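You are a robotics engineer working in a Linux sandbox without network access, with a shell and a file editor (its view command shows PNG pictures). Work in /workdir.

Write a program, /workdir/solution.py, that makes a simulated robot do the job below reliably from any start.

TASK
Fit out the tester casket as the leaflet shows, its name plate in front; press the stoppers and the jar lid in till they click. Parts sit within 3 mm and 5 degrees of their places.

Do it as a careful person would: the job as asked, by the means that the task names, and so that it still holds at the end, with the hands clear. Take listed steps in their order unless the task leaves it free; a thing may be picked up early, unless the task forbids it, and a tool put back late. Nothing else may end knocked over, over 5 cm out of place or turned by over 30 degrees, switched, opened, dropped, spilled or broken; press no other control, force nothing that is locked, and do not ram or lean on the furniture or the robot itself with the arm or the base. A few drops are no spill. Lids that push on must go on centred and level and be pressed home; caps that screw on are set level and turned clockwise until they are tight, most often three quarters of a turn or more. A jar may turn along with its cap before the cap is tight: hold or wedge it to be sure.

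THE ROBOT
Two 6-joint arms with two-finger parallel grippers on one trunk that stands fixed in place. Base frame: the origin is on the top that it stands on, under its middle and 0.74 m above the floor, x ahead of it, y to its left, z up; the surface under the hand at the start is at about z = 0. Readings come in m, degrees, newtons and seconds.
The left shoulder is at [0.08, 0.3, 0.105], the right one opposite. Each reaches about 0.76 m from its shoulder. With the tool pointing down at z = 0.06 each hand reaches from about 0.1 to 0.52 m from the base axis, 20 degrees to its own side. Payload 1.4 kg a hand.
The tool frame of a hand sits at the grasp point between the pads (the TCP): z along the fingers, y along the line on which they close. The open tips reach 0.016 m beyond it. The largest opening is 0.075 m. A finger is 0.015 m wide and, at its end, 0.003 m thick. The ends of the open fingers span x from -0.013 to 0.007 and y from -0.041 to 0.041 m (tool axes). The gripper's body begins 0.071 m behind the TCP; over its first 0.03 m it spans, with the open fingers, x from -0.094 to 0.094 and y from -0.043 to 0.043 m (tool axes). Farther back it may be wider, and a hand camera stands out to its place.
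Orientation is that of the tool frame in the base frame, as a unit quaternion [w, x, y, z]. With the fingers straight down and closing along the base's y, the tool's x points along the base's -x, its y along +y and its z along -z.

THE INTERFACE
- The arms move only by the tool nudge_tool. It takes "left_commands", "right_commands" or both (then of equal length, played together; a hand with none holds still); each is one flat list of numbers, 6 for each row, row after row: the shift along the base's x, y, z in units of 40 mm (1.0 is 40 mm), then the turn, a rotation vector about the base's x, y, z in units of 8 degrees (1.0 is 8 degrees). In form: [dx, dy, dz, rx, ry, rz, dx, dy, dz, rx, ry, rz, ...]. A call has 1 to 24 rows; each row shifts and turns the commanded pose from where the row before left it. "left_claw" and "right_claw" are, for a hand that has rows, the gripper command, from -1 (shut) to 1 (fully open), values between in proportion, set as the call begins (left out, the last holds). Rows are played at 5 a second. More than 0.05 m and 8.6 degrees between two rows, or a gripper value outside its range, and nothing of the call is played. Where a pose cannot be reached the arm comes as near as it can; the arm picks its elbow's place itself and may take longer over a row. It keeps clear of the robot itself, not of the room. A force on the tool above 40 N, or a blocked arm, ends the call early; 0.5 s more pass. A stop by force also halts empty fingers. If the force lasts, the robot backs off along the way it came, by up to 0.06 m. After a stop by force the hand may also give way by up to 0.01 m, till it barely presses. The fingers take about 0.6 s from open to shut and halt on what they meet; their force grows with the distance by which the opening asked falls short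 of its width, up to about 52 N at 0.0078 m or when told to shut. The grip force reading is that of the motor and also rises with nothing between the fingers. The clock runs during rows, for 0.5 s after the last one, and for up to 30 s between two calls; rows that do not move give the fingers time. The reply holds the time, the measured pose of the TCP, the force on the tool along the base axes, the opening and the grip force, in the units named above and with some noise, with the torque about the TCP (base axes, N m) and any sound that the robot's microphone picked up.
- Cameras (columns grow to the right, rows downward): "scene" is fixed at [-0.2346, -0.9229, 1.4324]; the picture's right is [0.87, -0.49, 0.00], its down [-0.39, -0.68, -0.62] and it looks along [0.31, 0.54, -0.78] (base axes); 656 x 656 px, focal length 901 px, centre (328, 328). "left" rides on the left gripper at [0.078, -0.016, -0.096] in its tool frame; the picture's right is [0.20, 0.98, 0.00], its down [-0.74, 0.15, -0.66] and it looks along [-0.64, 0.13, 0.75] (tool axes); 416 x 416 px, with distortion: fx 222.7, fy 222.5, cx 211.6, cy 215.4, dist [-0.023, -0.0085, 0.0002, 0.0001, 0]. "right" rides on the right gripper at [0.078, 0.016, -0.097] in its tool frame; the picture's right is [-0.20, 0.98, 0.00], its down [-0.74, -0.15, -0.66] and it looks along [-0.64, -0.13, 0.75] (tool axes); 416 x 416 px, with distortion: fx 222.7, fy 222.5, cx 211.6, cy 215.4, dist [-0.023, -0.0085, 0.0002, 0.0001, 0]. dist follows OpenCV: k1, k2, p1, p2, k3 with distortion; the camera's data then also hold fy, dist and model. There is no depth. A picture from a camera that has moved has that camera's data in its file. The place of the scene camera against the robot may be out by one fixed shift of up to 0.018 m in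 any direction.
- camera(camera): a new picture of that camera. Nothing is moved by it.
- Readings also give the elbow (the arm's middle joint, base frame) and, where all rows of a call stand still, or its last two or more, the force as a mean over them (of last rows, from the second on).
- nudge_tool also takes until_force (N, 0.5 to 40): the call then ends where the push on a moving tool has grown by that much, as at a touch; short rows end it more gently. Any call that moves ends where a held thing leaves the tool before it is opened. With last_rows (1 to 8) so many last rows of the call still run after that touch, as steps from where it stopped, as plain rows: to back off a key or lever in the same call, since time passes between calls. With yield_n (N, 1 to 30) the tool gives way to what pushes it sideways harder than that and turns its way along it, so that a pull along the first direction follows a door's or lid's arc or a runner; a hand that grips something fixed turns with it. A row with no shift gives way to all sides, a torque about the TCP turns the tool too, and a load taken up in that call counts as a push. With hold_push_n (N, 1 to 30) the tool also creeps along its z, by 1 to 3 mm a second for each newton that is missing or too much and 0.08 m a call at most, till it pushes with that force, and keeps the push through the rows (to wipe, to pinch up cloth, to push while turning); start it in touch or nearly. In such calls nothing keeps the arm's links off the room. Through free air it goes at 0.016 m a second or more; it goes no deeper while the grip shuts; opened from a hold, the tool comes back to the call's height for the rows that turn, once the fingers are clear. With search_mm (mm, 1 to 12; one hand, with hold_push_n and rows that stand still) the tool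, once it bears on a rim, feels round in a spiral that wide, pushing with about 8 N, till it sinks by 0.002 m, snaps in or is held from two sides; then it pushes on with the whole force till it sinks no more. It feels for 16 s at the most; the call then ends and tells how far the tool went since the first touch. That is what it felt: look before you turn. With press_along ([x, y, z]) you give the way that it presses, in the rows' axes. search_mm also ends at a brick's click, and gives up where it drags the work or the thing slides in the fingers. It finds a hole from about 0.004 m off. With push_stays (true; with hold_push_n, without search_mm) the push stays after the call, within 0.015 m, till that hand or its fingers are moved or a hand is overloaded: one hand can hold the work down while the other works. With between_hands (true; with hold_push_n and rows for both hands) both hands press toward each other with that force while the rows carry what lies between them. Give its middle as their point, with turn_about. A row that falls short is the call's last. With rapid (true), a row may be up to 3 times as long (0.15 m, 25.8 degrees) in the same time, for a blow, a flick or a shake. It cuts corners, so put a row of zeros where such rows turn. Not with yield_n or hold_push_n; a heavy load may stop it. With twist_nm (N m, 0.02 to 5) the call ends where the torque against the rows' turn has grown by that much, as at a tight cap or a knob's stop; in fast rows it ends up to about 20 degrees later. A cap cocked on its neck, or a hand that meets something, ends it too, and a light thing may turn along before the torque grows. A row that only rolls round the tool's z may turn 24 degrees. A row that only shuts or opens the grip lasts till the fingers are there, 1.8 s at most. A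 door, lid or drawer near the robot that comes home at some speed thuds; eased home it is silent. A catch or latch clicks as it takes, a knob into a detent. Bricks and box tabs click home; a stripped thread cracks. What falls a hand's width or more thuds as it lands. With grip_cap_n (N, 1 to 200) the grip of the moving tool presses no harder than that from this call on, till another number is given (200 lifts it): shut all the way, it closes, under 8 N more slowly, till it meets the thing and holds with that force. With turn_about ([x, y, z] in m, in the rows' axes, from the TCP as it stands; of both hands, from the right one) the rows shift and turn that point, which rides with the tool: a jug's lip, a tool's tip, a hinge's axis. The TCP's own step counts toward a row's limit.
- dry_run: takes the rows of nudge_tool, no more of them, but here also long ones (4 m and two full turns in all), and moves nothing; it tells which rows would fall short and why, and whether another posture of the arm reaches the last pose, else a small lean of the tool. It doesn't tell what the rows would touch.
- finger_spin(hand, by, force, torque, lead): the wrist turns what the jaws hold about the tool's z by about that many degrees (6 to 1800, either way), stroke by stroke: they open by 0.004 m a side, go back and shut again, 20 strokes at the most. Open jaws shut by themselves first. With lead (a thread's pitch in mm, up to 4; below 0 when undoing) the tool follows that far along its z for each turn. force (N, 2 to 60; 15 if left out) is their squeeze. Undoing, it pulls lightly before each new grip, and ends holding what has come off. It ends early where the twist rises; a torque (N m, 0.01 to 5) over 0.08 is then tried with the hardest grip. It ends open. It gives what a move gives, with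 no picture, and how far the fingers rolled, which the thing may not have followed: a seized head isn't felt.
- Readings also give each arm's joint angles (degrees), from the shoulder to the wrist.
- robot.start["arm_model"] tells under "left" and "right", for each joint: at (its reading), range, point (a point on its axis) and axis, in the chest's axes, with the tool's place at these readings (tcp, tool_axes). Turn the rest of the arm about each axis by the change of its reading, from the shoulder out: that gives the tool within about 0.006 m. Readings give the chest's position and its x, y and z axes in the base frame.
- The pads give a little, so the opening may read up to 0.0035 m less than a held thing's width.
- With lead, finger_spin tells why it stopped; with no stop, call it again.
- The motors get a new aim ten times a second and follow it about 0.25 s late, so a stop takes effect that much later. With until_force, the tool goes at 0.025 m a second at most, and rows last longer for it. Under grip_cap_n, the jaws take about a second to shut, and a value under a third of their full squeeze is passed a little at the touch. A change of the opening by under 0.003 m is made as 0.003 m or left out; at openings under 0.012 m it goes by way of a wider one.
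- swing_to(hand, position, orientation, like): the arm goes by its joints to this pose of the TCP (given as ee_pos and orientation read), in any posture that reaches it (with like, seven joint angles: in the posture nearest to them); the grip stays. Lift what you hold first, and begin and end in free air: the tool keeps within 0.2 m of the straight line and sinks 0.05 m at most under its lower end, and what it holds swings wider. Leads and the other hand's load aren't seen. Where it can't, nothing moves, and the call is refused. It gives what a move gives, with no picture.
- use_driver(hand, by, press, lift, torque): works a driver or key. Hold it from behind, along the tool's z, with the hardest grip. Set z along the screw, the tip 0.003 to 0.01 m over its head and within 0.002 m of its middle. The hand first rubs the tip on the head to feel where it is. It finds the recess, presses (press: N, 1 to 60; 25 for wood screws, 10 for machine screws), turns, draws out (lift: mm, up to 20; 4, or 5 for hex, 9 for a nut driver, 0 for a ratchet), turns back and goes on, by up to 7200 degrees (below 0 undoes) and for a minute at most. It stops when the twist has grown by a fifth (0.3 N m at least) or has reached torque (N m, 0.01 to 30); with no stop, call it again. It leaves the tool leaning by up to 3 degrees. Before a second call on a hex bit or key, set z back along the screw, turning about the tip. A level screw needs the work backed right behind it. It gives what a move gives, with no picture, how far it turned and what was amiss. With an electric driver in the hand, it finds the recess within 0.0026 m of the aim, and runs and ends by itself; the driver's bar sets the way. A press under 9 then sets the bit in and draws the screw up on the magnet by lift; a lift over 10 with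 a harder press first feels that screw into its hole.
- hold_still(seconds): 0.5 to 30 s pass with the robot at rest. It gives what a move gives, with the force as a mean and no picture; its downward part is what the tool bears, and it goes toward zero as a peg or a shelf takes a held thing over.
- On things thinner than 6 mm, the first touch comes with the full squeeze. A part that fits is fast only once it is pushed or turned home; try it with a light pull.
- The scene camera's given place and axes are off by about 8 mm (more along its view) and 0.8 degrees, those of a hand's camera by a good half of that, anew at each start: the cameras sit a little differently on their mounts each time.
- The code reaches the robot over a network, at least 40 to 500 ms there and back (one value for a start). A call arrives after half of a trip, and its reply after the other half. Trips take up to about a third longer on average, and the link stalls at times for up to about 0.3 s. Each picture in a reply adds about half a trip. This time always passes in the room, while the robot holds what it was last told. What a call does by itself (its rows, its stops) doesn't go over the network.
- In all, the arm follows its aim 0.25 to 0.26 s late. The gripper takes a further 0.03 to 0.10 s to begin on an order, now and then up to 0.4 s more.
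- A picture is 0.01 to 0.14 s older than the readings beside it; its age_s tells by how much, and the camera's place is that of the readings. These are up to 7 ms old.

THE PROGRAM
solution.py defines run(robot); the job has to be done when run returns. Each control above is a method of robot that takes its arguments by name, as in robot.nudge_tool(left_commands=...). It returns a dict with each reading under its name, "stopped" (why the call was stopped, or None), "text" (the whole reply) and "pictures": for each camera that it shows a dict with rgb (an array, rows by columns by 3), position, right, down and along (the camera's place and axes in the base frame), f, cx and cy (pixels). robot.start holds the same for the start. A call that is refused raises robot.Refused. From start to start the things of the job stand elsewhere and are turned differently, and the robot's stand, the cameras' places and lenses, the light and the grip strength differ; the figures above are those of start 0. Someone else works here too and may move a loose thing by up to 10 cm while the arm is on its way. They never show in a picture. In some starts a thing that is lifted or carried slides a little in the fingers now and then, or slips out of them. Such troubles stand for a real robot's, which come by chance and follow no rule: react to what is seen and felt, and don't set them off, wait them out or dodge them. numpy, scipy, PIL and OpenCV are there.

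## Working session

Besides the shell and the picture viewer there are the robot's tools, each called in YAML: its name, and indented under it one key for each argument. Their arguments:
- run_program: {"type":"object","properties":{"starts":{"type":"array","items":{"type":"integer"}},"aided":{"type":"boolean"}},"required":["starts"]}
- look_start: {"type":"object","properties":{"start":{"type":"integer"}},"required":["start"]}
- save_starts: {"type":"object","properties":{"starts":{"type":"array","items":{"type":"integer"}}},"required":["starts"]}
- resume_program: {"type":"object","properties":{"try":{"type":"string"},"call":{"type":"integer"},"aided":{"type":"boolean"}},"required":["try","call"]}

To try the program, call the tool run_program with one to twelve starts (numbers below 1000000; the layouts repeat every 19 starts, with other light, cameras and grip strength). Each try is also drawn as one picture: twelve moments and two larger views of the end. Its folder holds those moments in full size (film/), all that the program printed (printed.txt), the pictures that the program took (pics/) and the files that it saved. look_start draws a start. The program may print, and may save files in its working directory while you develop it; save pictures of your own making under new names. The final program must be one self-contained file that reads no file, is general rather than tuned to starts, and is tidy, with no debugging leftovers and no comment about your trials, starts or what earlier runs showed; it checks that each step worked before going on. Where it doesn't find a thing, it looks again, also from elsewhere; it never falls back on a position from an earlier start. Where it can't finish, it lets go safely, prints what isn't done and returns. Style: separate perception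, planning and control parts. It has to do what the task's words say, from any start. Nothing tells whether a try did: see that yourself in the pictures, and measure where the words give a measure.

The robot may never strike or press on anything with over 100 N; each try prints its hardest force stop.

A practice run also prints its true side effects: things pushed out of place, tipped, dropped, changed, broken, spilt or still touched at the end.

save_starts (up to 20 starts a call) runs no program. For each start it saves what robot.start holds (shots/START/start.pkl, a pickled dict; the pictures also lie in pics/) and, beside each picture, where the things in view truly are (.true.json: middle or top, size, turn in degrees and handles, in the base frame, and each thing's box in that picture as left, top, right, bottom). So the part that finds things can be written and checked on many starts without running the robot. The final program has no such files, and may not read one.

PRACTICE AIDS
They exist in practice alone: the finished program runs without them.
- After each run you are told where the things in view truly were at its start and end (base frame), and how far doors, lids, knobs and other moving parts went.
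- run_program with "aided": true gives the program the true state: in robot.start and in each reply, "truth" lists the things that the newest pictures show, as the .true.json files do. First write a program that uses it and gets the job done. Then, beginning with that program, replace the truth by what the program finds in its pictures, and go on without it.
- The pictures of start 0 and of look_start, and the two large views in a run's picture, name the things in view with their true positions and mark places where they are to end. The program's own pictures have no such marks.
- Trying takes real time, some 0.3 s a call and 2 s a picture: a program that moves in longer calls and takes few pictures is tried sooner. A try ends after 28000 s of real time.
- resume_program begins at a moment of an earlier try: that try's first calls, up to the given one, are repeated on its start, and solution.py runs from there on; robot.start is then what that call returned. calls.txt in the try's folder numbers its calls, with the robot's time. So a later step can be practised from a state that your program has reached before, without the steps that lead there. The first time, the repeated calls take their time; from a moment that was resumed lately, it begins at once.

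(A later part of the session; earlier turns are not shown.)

```bash
cd /workdir; ls; wc -l src/*
```

```text
__pycache__
bench
build.py
core.py
dev
mont.py
pics
runs
shots
solution.py
src
start0
v
   195 src/a_base.py
   206 src/b_shapes.py
   192 src/c_vision.py
   123 src/d_calib.py
   161 src/e_bench.py
   267 src/f_find.py
   116 src/f_lost.py
   137 src/g_plan.py
   281 src/h_grasp.py
   151 src/m_arm.py
   297 src/n_rig.py
   273 src/p_hand.py
   225 src/q_job.py
  2624 total
```

```bash
cd /workdir; cat src/q_job.py
```

```text
# ======================================================================================
# Control: the job
# ======================================================================================


class Job:
    """Goes through the leaflet, and picks up again after a mishap."""

    HEADROOM = 20 * MM

    def __init__(self, robot):
        self.rig = Rig(robot)
        self.bench, self.planner = self.rig.bench, self.rig.planner
        self.lookout = Lookout(self.rig)
        self.hands = Hands(self.rig, self.lookout)
        self.put_in, self.clicked = {}, set()

    def _next_move(self, things, goal, rise, eager):
        """A carry for the first of the things that has one. If none has, they may not be where they are believed to be."""
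        for thing in things:
            with contextlib.suppress(Stuck):
                return self.planner.plan(thing, goal, rise, eager)
        for thing in things:
            self.lookout.find_again(thing)
        raise Stuck(f"no way to carry the {things[0].name}" if things else "a part was not found")

    def _take_for(self, things, goal, rise=RISE):
        """Get one of the things in hand in a grasp that suits the goal, by way of the table if need be."""
        stops = 0
        for _ in range(10):
            self.lookout.search(things if all(thing.pose is None for thing in things) else [])
            move = self._next_move([thing for thing in things if thing.pose is not None], goal, rise, eager=stops > 0)
            note("plan", move.thing.name, move.side, move.cost, move.stance is None, "tilt", move.grasp.tilt, move.grasp.cost, move.thing.pose[:2, 3], move.end[:2, 3])  # DEV
            if self.hands.take(move):
                self.hands.lift(self.planner.lift_of(move.thing))
                if move.stance is None or goal is None:
                    return move
                self.hands.set_down(move)
                things, stops = [move.thing] + [thing for thing in things if thing is not move.thing], stops + 1
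        raise Trouble(f"the {things[0].name} was not picked up")

    def place_casket(self):
        """Stand the casket between the arms with its name plate to the robot."""
        note("STEP", "casket", self)  # DEV
        casket = self.bench.casket
        spot, in_the_way = self.planner.casket_spot()
        for thing in in_the_way:
            self.hands.set_down(self._take_for([thing], None))
        self.hands.set_down(self._take_for([casket], spot))
        self.lookout.face_plate([view for _ in self.lookout.both_sides() for view in self.lookout.calibrate(4)])
        miss = to_twist(invert(spot) @ casket.pose)
        note("casket", miss / np.repeat([MM, DEG], 3))  # DEV
        if np.linalg.norm(miss[:2]) > 0.03 or abs(miss[5]) > 4 * DEG:
            raise Trouble("the casket did not come to stand right")
        self.planner.reserved.clear()

    def _goal(self, step):
        goal = self.bench.goal(step)
        if goal is None:
            raise Trouble(f"the {step.host} is not in")
        return goal

    def _look_over(self, step, height, twin):
        """Carry the held part over its place, drawn back so as not to hide a host, and measure casket, host and grip."""
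        rig, hold, host = self.rig, self.rig.hold, self.bench.fitted(step.host)
        for _ in range(3):
            over = upwards(height) @ self._goal(step) @ twin @ hold.grip
            tools = [over @ at(0, 0, -back) for back in (45, 25) if host]
            tool = next((tool for tool in tools if rig.can_pass([tool], rig.arm.opening, hold.thing)), over)
            self.hands.carry(tool @ invert(hold.grip))
            view = rig.look()
            self.lookout.measure_grip(view)
            if not self.lookout.measure(view, self.bench.casket, 3, 1.5):
                self.lookout.find_again(self.bench.casket)
            elif host and not self.lookout.measure(view, host, 1.0, 1) and self.lookout.unseen([host]):
                raise Stuck(f"the {host.name} is not in its cell")
            else:
                pose = self._goal(step) @ twin
                if hold.bumped and not rig.can_pass([pose @ hold.grip], rig.arm.opening, hold.thing):
                    raise Stuck(f"the {hold.thing.name} sits askew in the hand")
                if host:
                    self.hands.carry(upwards(height) @ pose)
                return pose
        raise Trouble("the casket was not seen")

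    def _bring_in(self, step, height, twin):
        """Work the held part into its opening, with a new look after each miss; gives how far it stands proud."""
        for left in reversed(range(4)):
            try:
                pose = self._look_over(step, height, twin)
                if step.host:
                    with self._listening(step):
                        return max(step.mouth - self.hands.plug(pose, step.mouth, step.beside), 0.0)
                self.hands.seat(pose) if step.part in CELLS else Slotting(self.rig, pose).run()
                return 0.0
            except Trouble as trouble:
                note("TROUBLE", trouble)  # DEV
                holding = self.hands.still_holding()
                if not holding and np.linalg.norm((self.rig.held_pose - self._goal(step))[:2, 3]) < 10 * MM:
                    return step.mouth - 2.5 * MM if step.host else 0.0
                if isinstance(trouble, Stuck) or not (holding and left):
                    raise
                self.hands.back_off()

    @contextlib.contextmanager
    def _listening(self, step):
        """Take note if the step's part clicks home meanwhile."""
        arm, before = self.rig.arm, len(self.rig.arm.sounds)
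        try:
            yield
        finally:
            if arm.clicked(before):
                self.clicked.add(step)

    def _count_in(self, step, part, proud=0.0):
        part.pose, part.fallen = upwards(proud) @ self._goal(step), False
        part.stance = upwards(step.place[2, 3] + (FLOOR + proud if step.host else 0))
        part.place, self.put_in[step] = invert(self.bench.casket.pose) @ part.pose, part

    def _leave_in(self, step, proud):
        """Let go of the held part, which may stand proud of its place, and see that it is there."""
        part = self.rig.hold.thing
        self.hands.let_go()
        self._count_in(step, part, proud)
        if self.lookout.unseen([part]):
            self.lookout.find_again(part)
            raise Trouble(f"the {step} is not where it was put")
        note("in", str(step), to_twist(invert(self._goal(step)) @ part.pose)[:3] / MM)  # DEV

    def _press_home(self, step):
        part = self.put_in[step]
        move = self.planner.regrip(part)
        note("regrip", move.side, move.cost, move.grasp.tilt)  # DEV
        if self.hands.take(move):
            with self._listening(step):
                self.hands.press(upwards(self._goal(step)[2, 3] - part.pose[2, 3]) @ part.pose @ move.twins[0])
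        if step not in self.clicked:
            raise Trouble(f"the {step} did not click home")
        self._leave_in(step, 0.0)

    def fit(self, step):
        note("STEP", step, self)  # DEV
        for part in self.bench.loose(step.part):
            if part.pose is not None and np.linalg.norm((part.pose - self._goal(step))[:3, 3]) < 4 * MM and tilt_of(part.pose) < 6:
                self._count_in(step, part, 4 * MM * bool(step.host and step not in self.clicked))
        if step not in self.put_in:
            self.clicked.discard(step)
            height = step.mouth + self.HEADROOM
            move = self._take_for(self.bench.loose(step.part), self._goal(step), height)
            self._leave_in(step, self._bring_in(step, height, move.twins[1]))
        if step.host and step not in self.clicked:
            self._press_home(step)

    def open_steps(self):
        """The steps that are not done, or have come undone."""
        self.put_in = {step: part for step, part in self.put_in.items() if part.place is not None}
        return [step for step in STEPS if step not in self.put_in or (step.host and step not in self.clicked)]

    def inspect(self):
        """Check the parts that stand out of the casket uncovered, and find those that have gone from there."""
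        covered = {step.host for step in self.put_in}
        parts = [part for step, part in self.put_in.items()
                 if part.place is not None and (step.host or step.part in CELLS) and part.name not in covered]
        if parts:
            self.lookout.look_at(self.bench.casket.pose[:2, 3], Lookout.NEAR)
            for part in self.lookout.unseen(parts):
                self.lookout.find_again(part)

    def fit_out(self):
        """Take the open steps in their order, and look at the result."""
        while self.open_steps():
            self.fit(self.open_steps()[0])
        note("STEP", "last look", self)  # DEV
        self.inspect()
        if self.open_steps():
            raise Trouble(f"the {self.open_steps()[0]} has come out")

    def _empty_hand(self):
        """Get the hand empty and clear, and learn where what it held has got to."""
        hold = self.rig.hold
        if hold is None:
            self.hands.back_off()
        elif hold.thing.place is not None:
            self.hands.let_go()
        elif self.hands.still_holding():
            self.hands.back_off()
            self.hands.set_down(self.planner.put_away(hold.move))
        else:
            hold.thing.pose = self.rig.held_pose
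            self.hands.let_go()
            self.lookout.find_again(hold.thing)

    def _persist(self, action, attempts):
        for attempt in range(attempts):
            try:
                if attempt:
                    self._empty_hand()
                    self.inspect()
                return action()
            except Trouble as trouble:
                note("TROUBLE", trouble)  # DEV
                if attempt == attempts - 1:
                    raise

    def carry_on(self):
        stages = [("finding the parts", self.lookout.get_bearings, 3), ("name plate to the front", self.place_casket, 5),
                  ("the last look", self.fit_out, 12)]
        try:
            while stages:
                self._persist(*stages[0][1:])
                del stages[0]
            print("Done: the casket is fitted out, and the stoppers and the lid have clicked.")
        except Trouble as trouble:
            undone = [name for name, *_ in stages[:-1]] + ([str(step) for step in self.open_steps()] or [stages[-1][0]])
            print(f"Stopped: {trouble}. Not done: {', '.join(undone)}.")
        for action in (self._empty_hand, self._empty_hand, self.hands.let_go):
            with contextlib.suppress(Trouble):
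                if self.rig.hold:
                    action()
        with contextlib.suppress(Trouble):
            self.rig.park()


def run(robot):
    Job(robot).carry_on()
```

```bash
cd /workdir; cat src/p_hand.py
```

```text
# ======================================================================================
# Control: handling the parts
# ======================================================================================


class Hands:
    """Picks things up, carries them and puts them in. Poses of a held thing are those of its move's twin."""

    SUNK = 2.4 * MM  # a plug that is so deep is in its opening

    def __init__(self, rig, lookout):
        self.rig, self.lookout, self.bench = rig, lookout, rig.bench

    def _bring(self, pose, stride=0.004):
        self.rig.arm.glide(pose @ self.rig.hold.grip, stride)

    def _offset(self, pose):
        """Where the held thing's foot is against a pose."""
        return apply(invert(pose), self.rig.held_pose[:3, 3])

    def still_holding(self):
        width = self.rig.hold.move.grasp.width
        return max(width - 5 * MM, 0.2 * width) < self.rig.arm.opening < width + 4 * MM

    def _sighted(self, view, move, slack, twist):
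        """Measure the move's thing in the view; whether it is there and the grasp still fits."""
        thing = move.thing
        if view and not self.lookout.measure(view, thing, slack, twist):
            if thing.place is None or self.lookout.unseen([thing]):
                self.lookout.find_again(thing)
            return False
        tool = thing.pose @ move.twins[0] @ move.grasp.tool
        return self.rig.can_pass([upwards(RISE) @ tool, tool], move.opening, thing)

    def take(self, move):
        """Close the fingers on the move's thing. False if it was not as planned for, and has been measured anew."""
        thing, tool = move.thing, move.thing.pose @ move.twins[0] @ move.grasp.tool
        self._reach_for(move)
        thing.misses = () if self.rig.hold else (*thing.misses, tool)
        return self.rig.hold is not None

    def _reach_for(self, move):
        rig, thing, grip = self.rig, move.thing, move.twins[0] @ move.grasp.tool
        rig.use(move.side)
        arm, scatter = rig.arm, 12 * bool(thing.misses)
        if thing.place is None and not self._sighted(self.lookout.look_closely(thing.middle[:2], scatter=scatter), move, 5, 6):
            return
        arm.grip(min(move.opening, arm.asked_opening))
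        rig.hover(upwards(RISE) @ thing.pose @ grip)
        arm.grip(move.opening)
        if not self._sighted(rig.look(), move, 1.3, 1.5):
            return
        arm.glide(upwards(0.6 * RISE) @ thing.pose @ grip)
        arm.glide(thing.pose @ grip, 0.005)
        arm.settle(thing.pose @ grip)
        miss = to_twist(invert(thing.pose @ grip) @ arm.tool)
        note("took", thing.name, miss / np.repeat([MM, DEG], 3))  # DEV
        if np.linalg.norm(miss[:3]) > 4.5 * MM:
            return self.back_off()
        arm.grip(0)
        grip = move.grasp.closed @ from_twist(miss * [1, 0, 1, 0, 1, 0])
        rig.hold = Hold(move, grip, grip)
        note("width", arm.opening / MM)  # DEV
        if not self.still_holding():
            self.let_go()

    def lift(self, height):
        arm, hold = self.rig.arm, self.rig.hold
        arm.force, arm.force_point = -HANDLING[hold.thing.shape].weight, apply(invert(hold.grip), hold.thing.shape.middle)
        self._bring(upwards(height) @ self.rig.held_pose, 0.006)

    def back_off(self):
        """After a mishap, stop pushing and rise clear of what the hand was at."""
        self.rig.arm.relax()
        with contextlib.suppress(Trouble):
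            if self.rig.hold:
                self.lift(np.clip(RIM + 20 * MM - self.rig.held_pose[2, 3], 15 * MM, 50 * MM))
            else:
                self.rig.arm.glide(upwards(RISE) @ self.rig.arm.tool)

    def carry(self, pose):
        self.rig.hover(pose @ self.rig.hold.grip)
        if not self.still_holding():
            raise Trouble(f"the {self.rig.hold.thing.name} slipped out")

    def let_go(self):
        arm, opening = self.rig.arm, self.rig.hold.move.opening
        arm.relax()
        self.rig.hold = None
        arm.grip(opening)
        arm.glide(upwards(RISE) @ arm.tool, 0.007)

    def set_down(self, move):
        """Put the held thing on the table at the move's end."""
        thing, pose = move.thing, move.end @ move.twins[1]
        self.carry(upwards(RISE) @ pose)
        self.lookout.measure_grip(self.rig.look())
        self._bring(upwards(6 * MM) @ pose, 0.007)
        self._bring(upwards(-3 * MM) @ pose, 0.002)
        off = apply(self.rig.held_pose, thing.shape.middle) - apply(pose, thing.shape.middle)
        note("set down", thing.name, off / MM)  # DEV
        self.let_go()
        stance = UPRIGHT if move.stance is None else move.stance
        thing.stance, thing.fallen = settled(stance), False
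        thing.pose = shift(off * [1, 1, 0]) @ move.end @ invert(stance) @ thing.stance

    def _probe(self, aim, mouth, depth):
        """From just over a mouth that lies so far above the aim, lower the held part by up to the depth; gives how deep it got."""
        grip = self.rig.hold.grip
        self.rig.arm.settle(upwards(mouth + 3 * MM) @ aim @ grip, invert(grip)[:3, 3], 0.6 * MM)
        self._bring(upwards(mouth - depth) @ aim, 0.002)
        return mouth - self._offset(aim)[2]

    def _rise_from_rim(self, aim, mouth, depth):
        """The part bears on a rim at what seems that depth, which tells how high it sits between the pads."""
        hold = self.rig.hold
        hold.grip, hold.closed_on = upwards(1 * MM - depth) @ hold.grip, upwards(1 * MM - depth) @ hold.closed_on
        self._bring(upwards(mouth + 5 * MM) @ aim)

    def seat(self, pose):
        """Stand the held part in its cell."""
        misses = []
        while True:
            aim = pose @ shift(likeliest_opening(misses))
            depth, off = self._probe(aim, RIM - FLOOR, 6.5 * MM), self._offset(pose)[:2]
            note("entered", self._offset(pose) / MM, depth / MM)  # DEV
            if depth > 4 * MM and np.linalg.norm(off) < 3.5 * MM:
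                break
            misses.append(off)
            self.rig.hold.bumped = True
            self._rise_from_rim(aim, RIM - FLOOR, min(depth, 1 * MM))
            if len(misses) == 3:
                raise Trouble(f"the {self.rig.hold.thing.name} did not go in")
        for beyond in (1.5, 4, 8):
            self._bring(upwards(-beyond * MM) @ aim)
            note("seated", self._offset(pose) / MM)  # DEV
            if np.linalg.norm(self._offset(pose)[:2]) > 4.5 * MM:
                break
            if self._offset(pose)[2] < max(beyond - 1, 1.5) * MM:
                return
        raise Trouble(f"the {self.rig.hold.thing.name} did not reach the floor")

    def _push(self, pose, force):
        """Lead the held part to the pose and bear straight down on it; a soft arm would push aslant if merely sent deeper."""
        arm, grip = self.rig.arm, self.rig.hold.grip
        arm.force, arm.force_point = force, invert(grip)[:3, 3]
        arm.follow(np.array([pose @ grip] * 2))

    def _sound(self, aim, mouth, forces):
        """Set the held plug on the mouth and push with each of the forces in turn; gives how deep it has got."""
        self._probe(aim, mouth, 2.5 * MM)
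        for force in forces:
            self._push(upwards(mouth - 3 * MM) @ aim, force)
            note("sound", force, self._offset(aim) / MM, (mouth - self._offset(aim)[2]) / MM, self.rig.arm.reading("ft_force"), self.rig.arm.sounds[-1])  # DEV
        depth = mouth - self._offset(aim)[2]
        self.rig.arm.relax()
        return depth

    def plug(self, pose, mouth, beside):
        """Feel how high the rim is, that far beside the opening, then push the held plug into it till it holds."""
        rig, reach = self.rig, self.rig.reach
        aims = pose @ turn("z", np.arange(0, 360, 45)) @ shift(beside, 0, 0) @ turn("z", -np.arange(0, 360, 45))
        tools = upwards(mouth) @ aims @ rig.hold.grip
        aim = aims[reach.risk(tools[:, None], rig.arm.opening, rig.obstacles(), least=-0.01).argmin()]
        self._rise_from_rim(aim, mouth, self._sound(aim, mouth, [2]) + 0.5 * MM)
        misses = []
        while len(misses) < 7:
            aim = pose @ shift(likeliest_opening(misses))
            depth = self._sound(aim, mouth, [2, 5, 8, 2])
            note("entered", self._offset(pose) / MM, depth / MM)  # DEV
            if depth > self.SUNK:
                return depth
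            misses.append(self._offset(pose)[:2])
            self._bring(upwards(mouth + 4 * MM) @ aim)
        raise Trouble(f"the {rig.hold.thing.name} did not go in")

    def press(self, pose):
        """Push the held part home, harder step by step, till it has clicked."""
        arm = self.rig.arm
        aim, heard = shift(self.rig.held_pose[:3, 3] * [1, 1, 0] - pose[:3, 3] * [1, 1, 0]) @ pose, len(arm.sounds)
        for force in range(3, 31, 3):
            clicked = arm.clicked(heard)
            self._push(aim, force)
            note("press", arm.force, self._offset(pose) / MM, arm.reading("ft_force"), arm.sounds[-1])  # DEV
            if clicked:
                break
        for _ in range(2):
            arm.relax()
        note("pressed", self._offset(pose) / MM)  # DEV


class Slotting:
    """Feels a divider into its grooves: the lower corner by the camera first, then the other, then down.

    Its state is five numbers in mm: how far each lower corner is aside, how deep each is under the
    rim, and how far the first one is along, towards its groove's end.
    """

    ASIDE, DEEP, ALONG = 0, 2, 4
    CAUGHT = 3.0

    def __init__(self, rig, pose):
        self.rig, self.rim = rig, upwards(RIM - FLOOR) @ pose
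        self.half, self.near = rig.hold.thing.shape.blocks[0, 3] / MM, np.sign(rig.hold.grip[0, 0])
        self.corner = apply(invert(rig.hold.grip), [self.near * self.half * MM, 0, 0])
        self.aim = self.felt

    @property
    def felt(self):
        ends = np.outer([1, -1], [self.near * self.half * MM, 0, 0])
        corners = apply(invert(self.rim) @ self.rig.held_pose, ends) / MM
        return np.r_[corners[:, 1], -corners[:, 2], self.near * corners[0, 0] - self.half]

    def _tool(self, state):
        aside, other_aside, deep, other_deep, along = state
        slant = self.near / (2 * self.half) / DEG
        return (self.rim @ at(self.near * (self.half + along), aside, -deep) @ turn("z", slant * (aside - other_aside))
                @ turn("y", slant * (deep - other_deep)) @ at(-self.near * self.half, 0, 0) @ self.rig.hold.grip)

    def _go(self, state, rows=4):
        self.rig.arm.follow(np.array([self._tool(step) for step in np.linspace(self.aim, state, rows + 1)[1:]]))
        self.aim = np.array(state, float)
        note("slot", self.aim, self.felt)  # DEV

    def _slide(self, corner, along):
        """Draw a corner that bears on the rim across its groove, to and fro and ever wider, till it drops in."""
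        for goal in (0.8, -0.8, 1.8, -1.8):
            way = np.sign(goal)
            for _ in range(8):
                felt = self.felt
                if not along[0] < felt[self.ALONG] < along[1] or felt[self.DEEP:self.DEEP + corner].min(initial=9) < self.CAUGHT:
                    raise Trouble("the divider strayed from its groove")
                if felt[self.DEEP + corner] > self.CAUGHT:
                    return
                if way * felt[self.ASIDE + corner] > abs(goal):
                    break
                self._go(self.aim + 2 * way * np.eye(5)[self.ASIDE + corner])
        raise Trouble("the divider did not find its groove")

    def _first_corner(self):
        self.aim = np.array([0, 0, -2, -14, -1.4])
        for _ in range(4):
            self.rig.arm.settle(self._tool(self.aim), self.corner, 0.7 * MM)
            self._go([0, 0, 5.5, -6.5, -1.4], 5)
            if -2.7 < self.felt[self.ALONG] < 0.3:
                break
            self._go([0, 0, -2, -14, -1.4], 2)
        self._slide(0, (-3, 0.8))
        aside = self.felt[self.ASIDE]
        self._go([aside, aside, 6.5, -5.5, 3])

    def _second_corner(self):
        aside = self.felt[self.ASIDE]
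        self._go([aside, aside, 8.5, 6, 3], 6)
        self._slide(1, (-1.6, 4))

    def _down(self):
        asides = self.felt[:2]
        self._go([*asides, 9, 9, 0.5])
        for aside, along in ((0, 0.5), (0, -3), (0, 4), (-3, 0), (3, 0), (-3, -6), (3, 7), (-3, 4), (3, -3), (0, 0.5)):
            depth = min(self.felt[2:4].mean() + 8, 33)
            self._go([*asides + aside, depth, depth, along])
            while depth < 33 and self.felt[2:4].mean() > depth - 5:
                depth = min(depth + 8, 33)
                self._go([*asides, depth, depth, 0])
            if self.felt[2:4].mean() > 28.5:
                return
        raise Trouble("the divider did not go down")

    def run(self):
        self._first_corner()
        self._second_corner()
        self._down()
```

```bash
cd /workdir; cat src/n_rig.py
```

```text
# ======================================================================================
# Control: both arms, and looking about
# ======================================================================================


@dataclass
class Hold:
    """A thing in the hand. A grip is the tool's pose in the thing's frame."""

    move: Move
    closed_on: np.ndarray  # the grip as the fingers closed
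    grip: np.ndarray  # the grip as last seen
    bumped: bool = False  # whether the thing has run into something, which may swing it between the pads

    @property
    def thing(self):
        return self.move.thing


class Rig:
    """The two arms and what is known. One arm works at a time; the other waits at its side."""

    PARKING = {side: shift(0.2, 0.46 * sign, 0.14) @ turn("z", 50 * sign) @ FINGERS_DOWN for side, sign in SIDES.items()}

    def __init__(self, robot):
        reply = robot.hold_still(seconds=0.5)
        tools = {side: read_tool(reply, side) for side in SIDES}
        linkages = {side: Linkage(base) for side, base in ARM_BASES.items()}
        mounts = {side: invert(tools[side]) @ View(robot.camera(camera=side)["pictures"][side]).pose for side in SIDES}
        self.calibration = Calibration(linkages, mounts, {side: linkages[side].inverse(tools[side]) for side in SIDES})
        self.arms = {side: Arm(robot, side, self.calibration, reply) for side in SIDES}
        self.arm, self.hold = self.arms["left"], None
        self.bench = Bench()
        self.planner = Planner(self.calibration, self.bench)

    @property
    def reach(self):
        return self.planner.reaches[self.arm.side]

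    @property
    def load(self):
        return Load.of(self.hold.thing, self.hold.grip) if self.hold else NO_LOAD

    @property
    def held_pose(self):
        return self.arm.tool @ invert(self.hold.grip)

    def obstacles(self, wary=False):
        return self.planner.obstacles(self.arm.side, self.hold and self.hold.thing, wary)

    def travel(self, angles):
        """Go to a posture by a clear way; while a thing is missing, high over the table if that can be done."""
        try:
            way = self.reach.route(self.arm.angles, angles, self.arm.opening, self.obstacles(bool(self.bench.missing)), self.load)
        except Stuck:
            way = self.reach.route(self.arm.angles, angles, self.arm.opening, self.obstacles(), self.load)
        self.arm.swing(way, pace=0.6 if self.hold else 1.0)

    def hover(self, tool):
        """Travel to a pose from which fine moves are to start."""
        self.travel(self.reach.angles(tool))
        self.arm.pin()

    def can_pass(self, tools, opening, leaving_out):
        things = self.planner.obstacles(self.arm.side, leaving_out)
        return np.isfinite(self.reach.risk(np.array([tools]), opening, things, least=-MM)[0])

    def park(self):
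        self.travel(self.reach.angles(self.PARKING[self.arm.side]))

    def use(self, side):
        if side != self.arm.side:
            self.park()
            self.arm = self.arms[side]

    def look(self):
        view = self.arm.look()
        if self.hold:
            self.hold.thing.pose = self.held_pose
        return view


class Lookout:
    """Moves the cameras to find and measure things, and calibrates the arms on the casket."""

    SURVEY = np.array([(0.3, 0.05), (0.5, 0.08), (0.35, 0.3), (0.55, 0.3), (0.45, 0.5), (0.2, 0.5), (0.22, 0.2), (0.1, 0.08)])
    AROUND = np.array([(0, 0), (0.07, 0.07), (-0.07, 0.07), (-0.07, -0.07), (0.07, -0.07)])
    NEAR, FAR = (0.18, 0.21), (0.28, 0.34)

    def __init__(self, rig):
        self.rig, self.bench, self.calibration = rig, rig.bench, rig.calibration
        self.landmark, self.random = None, np.random.default_rng(0)

    def look_at(self, spot, distances, unlike=(), scatter=0.0):
        """A view of a spot on the table: steep, or from a posture unlike the given ones. None if there is none."""
        rig, target = self.rig, np.r_[spot, 0.025]
        opening = rig.arm.opening if rig.hold else Arm.WIDEST
        angles, eyes = rig.reach.vantages(target, distances, opening, rig.obstacles(wary=True), rig.load)
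        costs = (np.arccos(unit(eyes - target)[:, 2]) / DEG - 100 * np.linalg.norm(eyes - target, axis=1)
                 + 0.05 * np.abs(angles - rig.arm.angles).max(1) + scatter * self.random.normal(size=len(eyes)))
        if len(unlike):
            costs = -np.linalg.norm((angles[:, None] - unlike) * [1, 1, 1, 1, 1.5, 0.6], axis=-1).min(1)
        for index in np.argsort(costs)[:3]:
            with contextlib.suppress(Stuck):
                rig.travel(angles[index])
                if not rig.hold:
                    rig.arm.grip(opening)
                view = rig.look()
                if view.table_colour is None:
                    view.table_colour = table_colour([view])
                return view
        return None

    def look_closely(self, spot, unlike=(), scatter=0.0):
        return self.look_at(spot, self.NEAR, unlike, scatter) or self.look_at(spot, self.FAR, unlike, scatter)

    def survey(self, scatter=0.0):
        """Views of the working arm's half of the table."""
        spots = self.SURVEY * [1, SIDES[self.rig.arm.side]] + 0.003 * scatter * self.random.normal(size=self.SURVEY.shape)
        views = self._look_round(spots, self.FAR, scatter)
        self.rig.arm.table_colour = table_colour(views)
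        return views

    def both_sides(self):
        """Work with each arm in turn, the one that is out first."""
        for side in sorted(SIDES, key=lambda side: side != self.rig.arm.side):
            self.rig.use(side)
            yield side

    def refresh(self, views):
        """Bring earlier views up to what is now known of the arms and the light."""
        for view in views:
            view.pose, view.table_colour = self.calibration.camera(view.posture), self.rig.arms[view.posture.side].table_colour
        return views

    def _sight_fingers(self, view):
        bare, edges = copy.copy(view), both_fingers(FINGER_EDGES, self.rig.arm.opening)
        bare.clear = np.ones_like(view.clear)
        fit = locate(bare, lambda _: edges, self.rig.arm.tool, self.calibration.uncertainty(view.posture, None))
        fit = refine(bare, lambda _: edges, fit.pose, spread(3, 3, 3, 2, 2, 2))
        note("fingers", fit.support)  # DEV
        if fit.support > 0.7:
            self.calibration.observe(view.posture, None, invert(view.pose) @ fit.pose, fit.information)
            view.pose = self.calibration.camera(view.posture)

    def _take_bearing(self, view, before):
        """Calibrate on the casket in the view. Where it is not as it was, it becomes a new landmark."""
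        calibration, posture, fit = self.calibration, view.posture, NO_FIT
        contents = [part for part in self.bench.parts if part.place is not None]
        others = [thing for thing in self.bench.besides(self.bench.casket) if thing.place is None] + self.bench.stands
        if self.landmark is not None:
            expected = calibration.place(self.landmark)
            model = casket_model(view, facing_like(expected, before), contents, others)
            fit = free_fit(view, model, expected, calibration.uncertainty(posture, self.landmark))
        if fit.support < 0.8 or fit.count < 120:
            fit = max(fit, spot_casket(view, before, contents, others), key=lambda fit: fit.support * (fit.count >= 120))
        note("sight", posture.side, fit.support, fit.count)  # DEV
        if fit.support < 0.72 or fit.count < 120:
            return False
        seen = invert(view.pose) @ fit.pose
        note("surprise", calibration.surprise(posture, self.landmark, seen, fit.information)) if self.landmark is not None else 0  # DEV
        if self.landmark is None or calibration.surprise(posture, self.landmark, seen, fit.information) > 7:
            self.landmark = calibration.add_landmark(fit.pose)
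        calibration.observe(posture, self.landmark, seen, fit.information)
        self.bench.move_casket(facing_like(calibration.place(self.landmark), before))
        return True

    def find_casket(self):
        """Look for the casket with the working arm, first round where it was."""
        before = self.bench.casket.pose
        spots = np.vstack([([0.38, 0] if before is None else before[:2, 3]) + self.AROUND,
                           self.SURVEY * [1, SIDES[self.rig.arm.side]]])
        self.bench.move_casket(None)
        for spot in spots:
            view = self.look_at(spot, self.FAR)
            if view and self._take_bearing(view, before):
                return
        self.bench.move_casket(before)
        raise Trouble("the casket was not found")

    def calibrate(self, count=6):
        """Look at the casket from postures that are as unlike as may be; gives the views of it where it now is."""
        self.find_casket()
        views, postures = [], []
        while len(views) < count and len(postures) < 3 * count:
            spot, landmark = self.bench.casket.pose[:2, 3], self.landmark
            view = self.look_closely(spot, np.array(postures))
            if view is None:
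                break
            if len(postures) % 3 == 0:
                self._sight_fingers(view)
            postures.append(view.posture.angles)
            if self._take_bearing(view, self.bench.casket.pose):
                views.append(view)
            else:
                self.find_casket()
            if self.landmark is not landmark:
                views.clear()
        return views

    def face_plate(self, views):
        """Turn the casket's frame so that the name plate is on its -y side, looking further if the views leave doubt."""
        casket, postures = self.bench.casket, []
        for _ in range(8):
            evidence = plate_evidence(self.refresh(views), casket, self.bench.known)
            if abs(evidence) > 0.5:
                return self.bench.move_casket(casket.pose @ turn("z", 180 * (evidence < 0)))
            views = views + list(filter(None, [self.look_at(casket.pose[:2, 3], self.FAR, np.array(postures))]))
            postures.append(self.rig.arm.angles)
        raise Trouble("the name plate was not seen")

    def get_bearings(self):
        """Calibrate both arms, and find all things."""
        views, close = [], {}
        for _ in self.both_sides():
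            seen = self.calibrate()
            close.setdefault(self.landmark[0], []).extend(seen)
            views += self.survey()
        self.bench.find(self.refresh(views))
        self.face_plate(close[self.landmark[0]])
        self.search(self.bench.missing, fallen=False)

    def _look_round(self, spots, distances, scatter=0.0):
        return list(filter(None, [self.look_at(spot, distances, scatter=scatter) for spot in spots]))

    def _find_fallen(self, thing, views, middle, reach):
        """Look in the views for a part that may lie anyhow, and go closer to make sure of it."""
        others = self.bench.known + self.bench.stands
        for score, guess in fallen_guesses(views, thing, others, middle, reach)[:2]:
            if score < 0.3:
                break
            self.rig.use(self.rig.arm.side if self.rig.hold or abs(guess.middle[1]) < 0.08 else "left" if guess.middle[1] > 0 else "right")
            close = self._look_round(guess.middle[:2] + 0.3 * self.AROUND, self.NEAR, scatter=12)
            for score, guess in fallen_guesses(close, thing, others, guess.middle[:2], 0.03)[:1]:
                if score > 0.5:
                    thing.pose, thing.stance, thing.fallen = guess.pose, invert(shift(guess.middle * [1, 1, 0])) @ guess.pose, True
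                    return

    def search(self, things, fallen=True):
        """Look all over the table for those of the things that are missing, from other places each time."""
        for _ in range(2):
            if any(thing.pose is None for thing in things):
                views = [view for _ in self.both_sides() for view in self.survey(scatter=10)]
                self.bench.find(views)
                for thing in [thing for thing in things if thing.pose is None and fallen][:2]:
                    self._find_fallen(thing, views, np.array([0.3, 0]), 0.6)

    def find_again(self, thing):
        """Find a thing that is not where it was."""
        note("LOST", thing.name, thing.pose[:3, 3])  # DEV
        if thing is self.bench.casket:
            return self.find_casket()
        spot, thing.pose, thing.place = thing.middle[:2], None, None
        views = self._look_round(spot + self.AROUND, self.FAR)
        self.bench.find(views, toppled=True)
        if thing.pose is None:
            self._find_fallen(thing, views, spot, 0.2)
        self.search([thing])
        note("FOUND", thing.name, thing.pose is not None and thing.middle, thing.pose is not None and thing.pose[:3, 2], thing.fallen)  # DEV

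    def _fit(self, view, thing, slack, twist):
        fit = measure(view, thing, self.bench.known + self.bench.stands, slack, twist)
        note("measure", thing.name, fit.support, fit.tint, fit.count, (fit.pose - thing.pose)[:3, 3] / MM, to_twist(invert(thing.pose) @ fit.pose)[3:] / DEG)  # DEV
        if fit.holds and thing is self.bench.casket:
            self.bench.move_casket(fit.pose)
        elif fit.holds:
            thing.pose, thing.place = fit.pose, None if thing.place is None else invert(self.bench.casket.pose) @ fit.pose
        return fit

    def measure(self, view, thing, slack, twist):
        """Correct the thing's pose from the view, if it shows there."""
        return self._fit(view, thing, slack, twist).holds

    def unseen(self, parts):
        """Those of the parts that are not in the casket as believed; it looks from other places while there is doubt."""
        evidence, view = dict.fromkeys(parts, 0.0), self.rig.look()
        for looks in range(1, 5):
            if view and self.measure(view, self.bench.casket, 2, 1):
                for part in parts:
                    gain = presence(part, self._fit(view, part, 1.2, 2))
                    evidence[part] = gain if gain > 0.15 else evidence[part] + gain
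            elif looks == 2:
                self.find_casket()
            parts = [part for part in parts if evidence[part] < 0.15]
            if not parts or looks == 4:
                break
            view = self.look_at(parts[looks % len(parts)].middle[:2], self.NEAR, scatter=4 * looks)
        return [part for part in parts if evidence[part] < -0.1]

    def measure_grip(self, view):
        """Correct the grip from the view."""
        hold, tool = self.rig.hold, self.rig.arm.tool
        thing, pinch = hold.thing, hold.move.grasp.pinch
        thing.pose = tool @ invert(hold.closed_on)
        fit = measure_held(view, thing, self.bench.known, pinch, 6 if hold.bumped else 0.4)
        note("grip", thing.name, fit.support, fit.tint, fit.count, to_twist(invert(pinch) @ invert(fit.pose) @ thing.pose @ pinch) / np.repeat([MM, DEG], 3))  # DEV
        thing.pose, hold.grip = fit.pose, invert(fit.pose) @ tool
```

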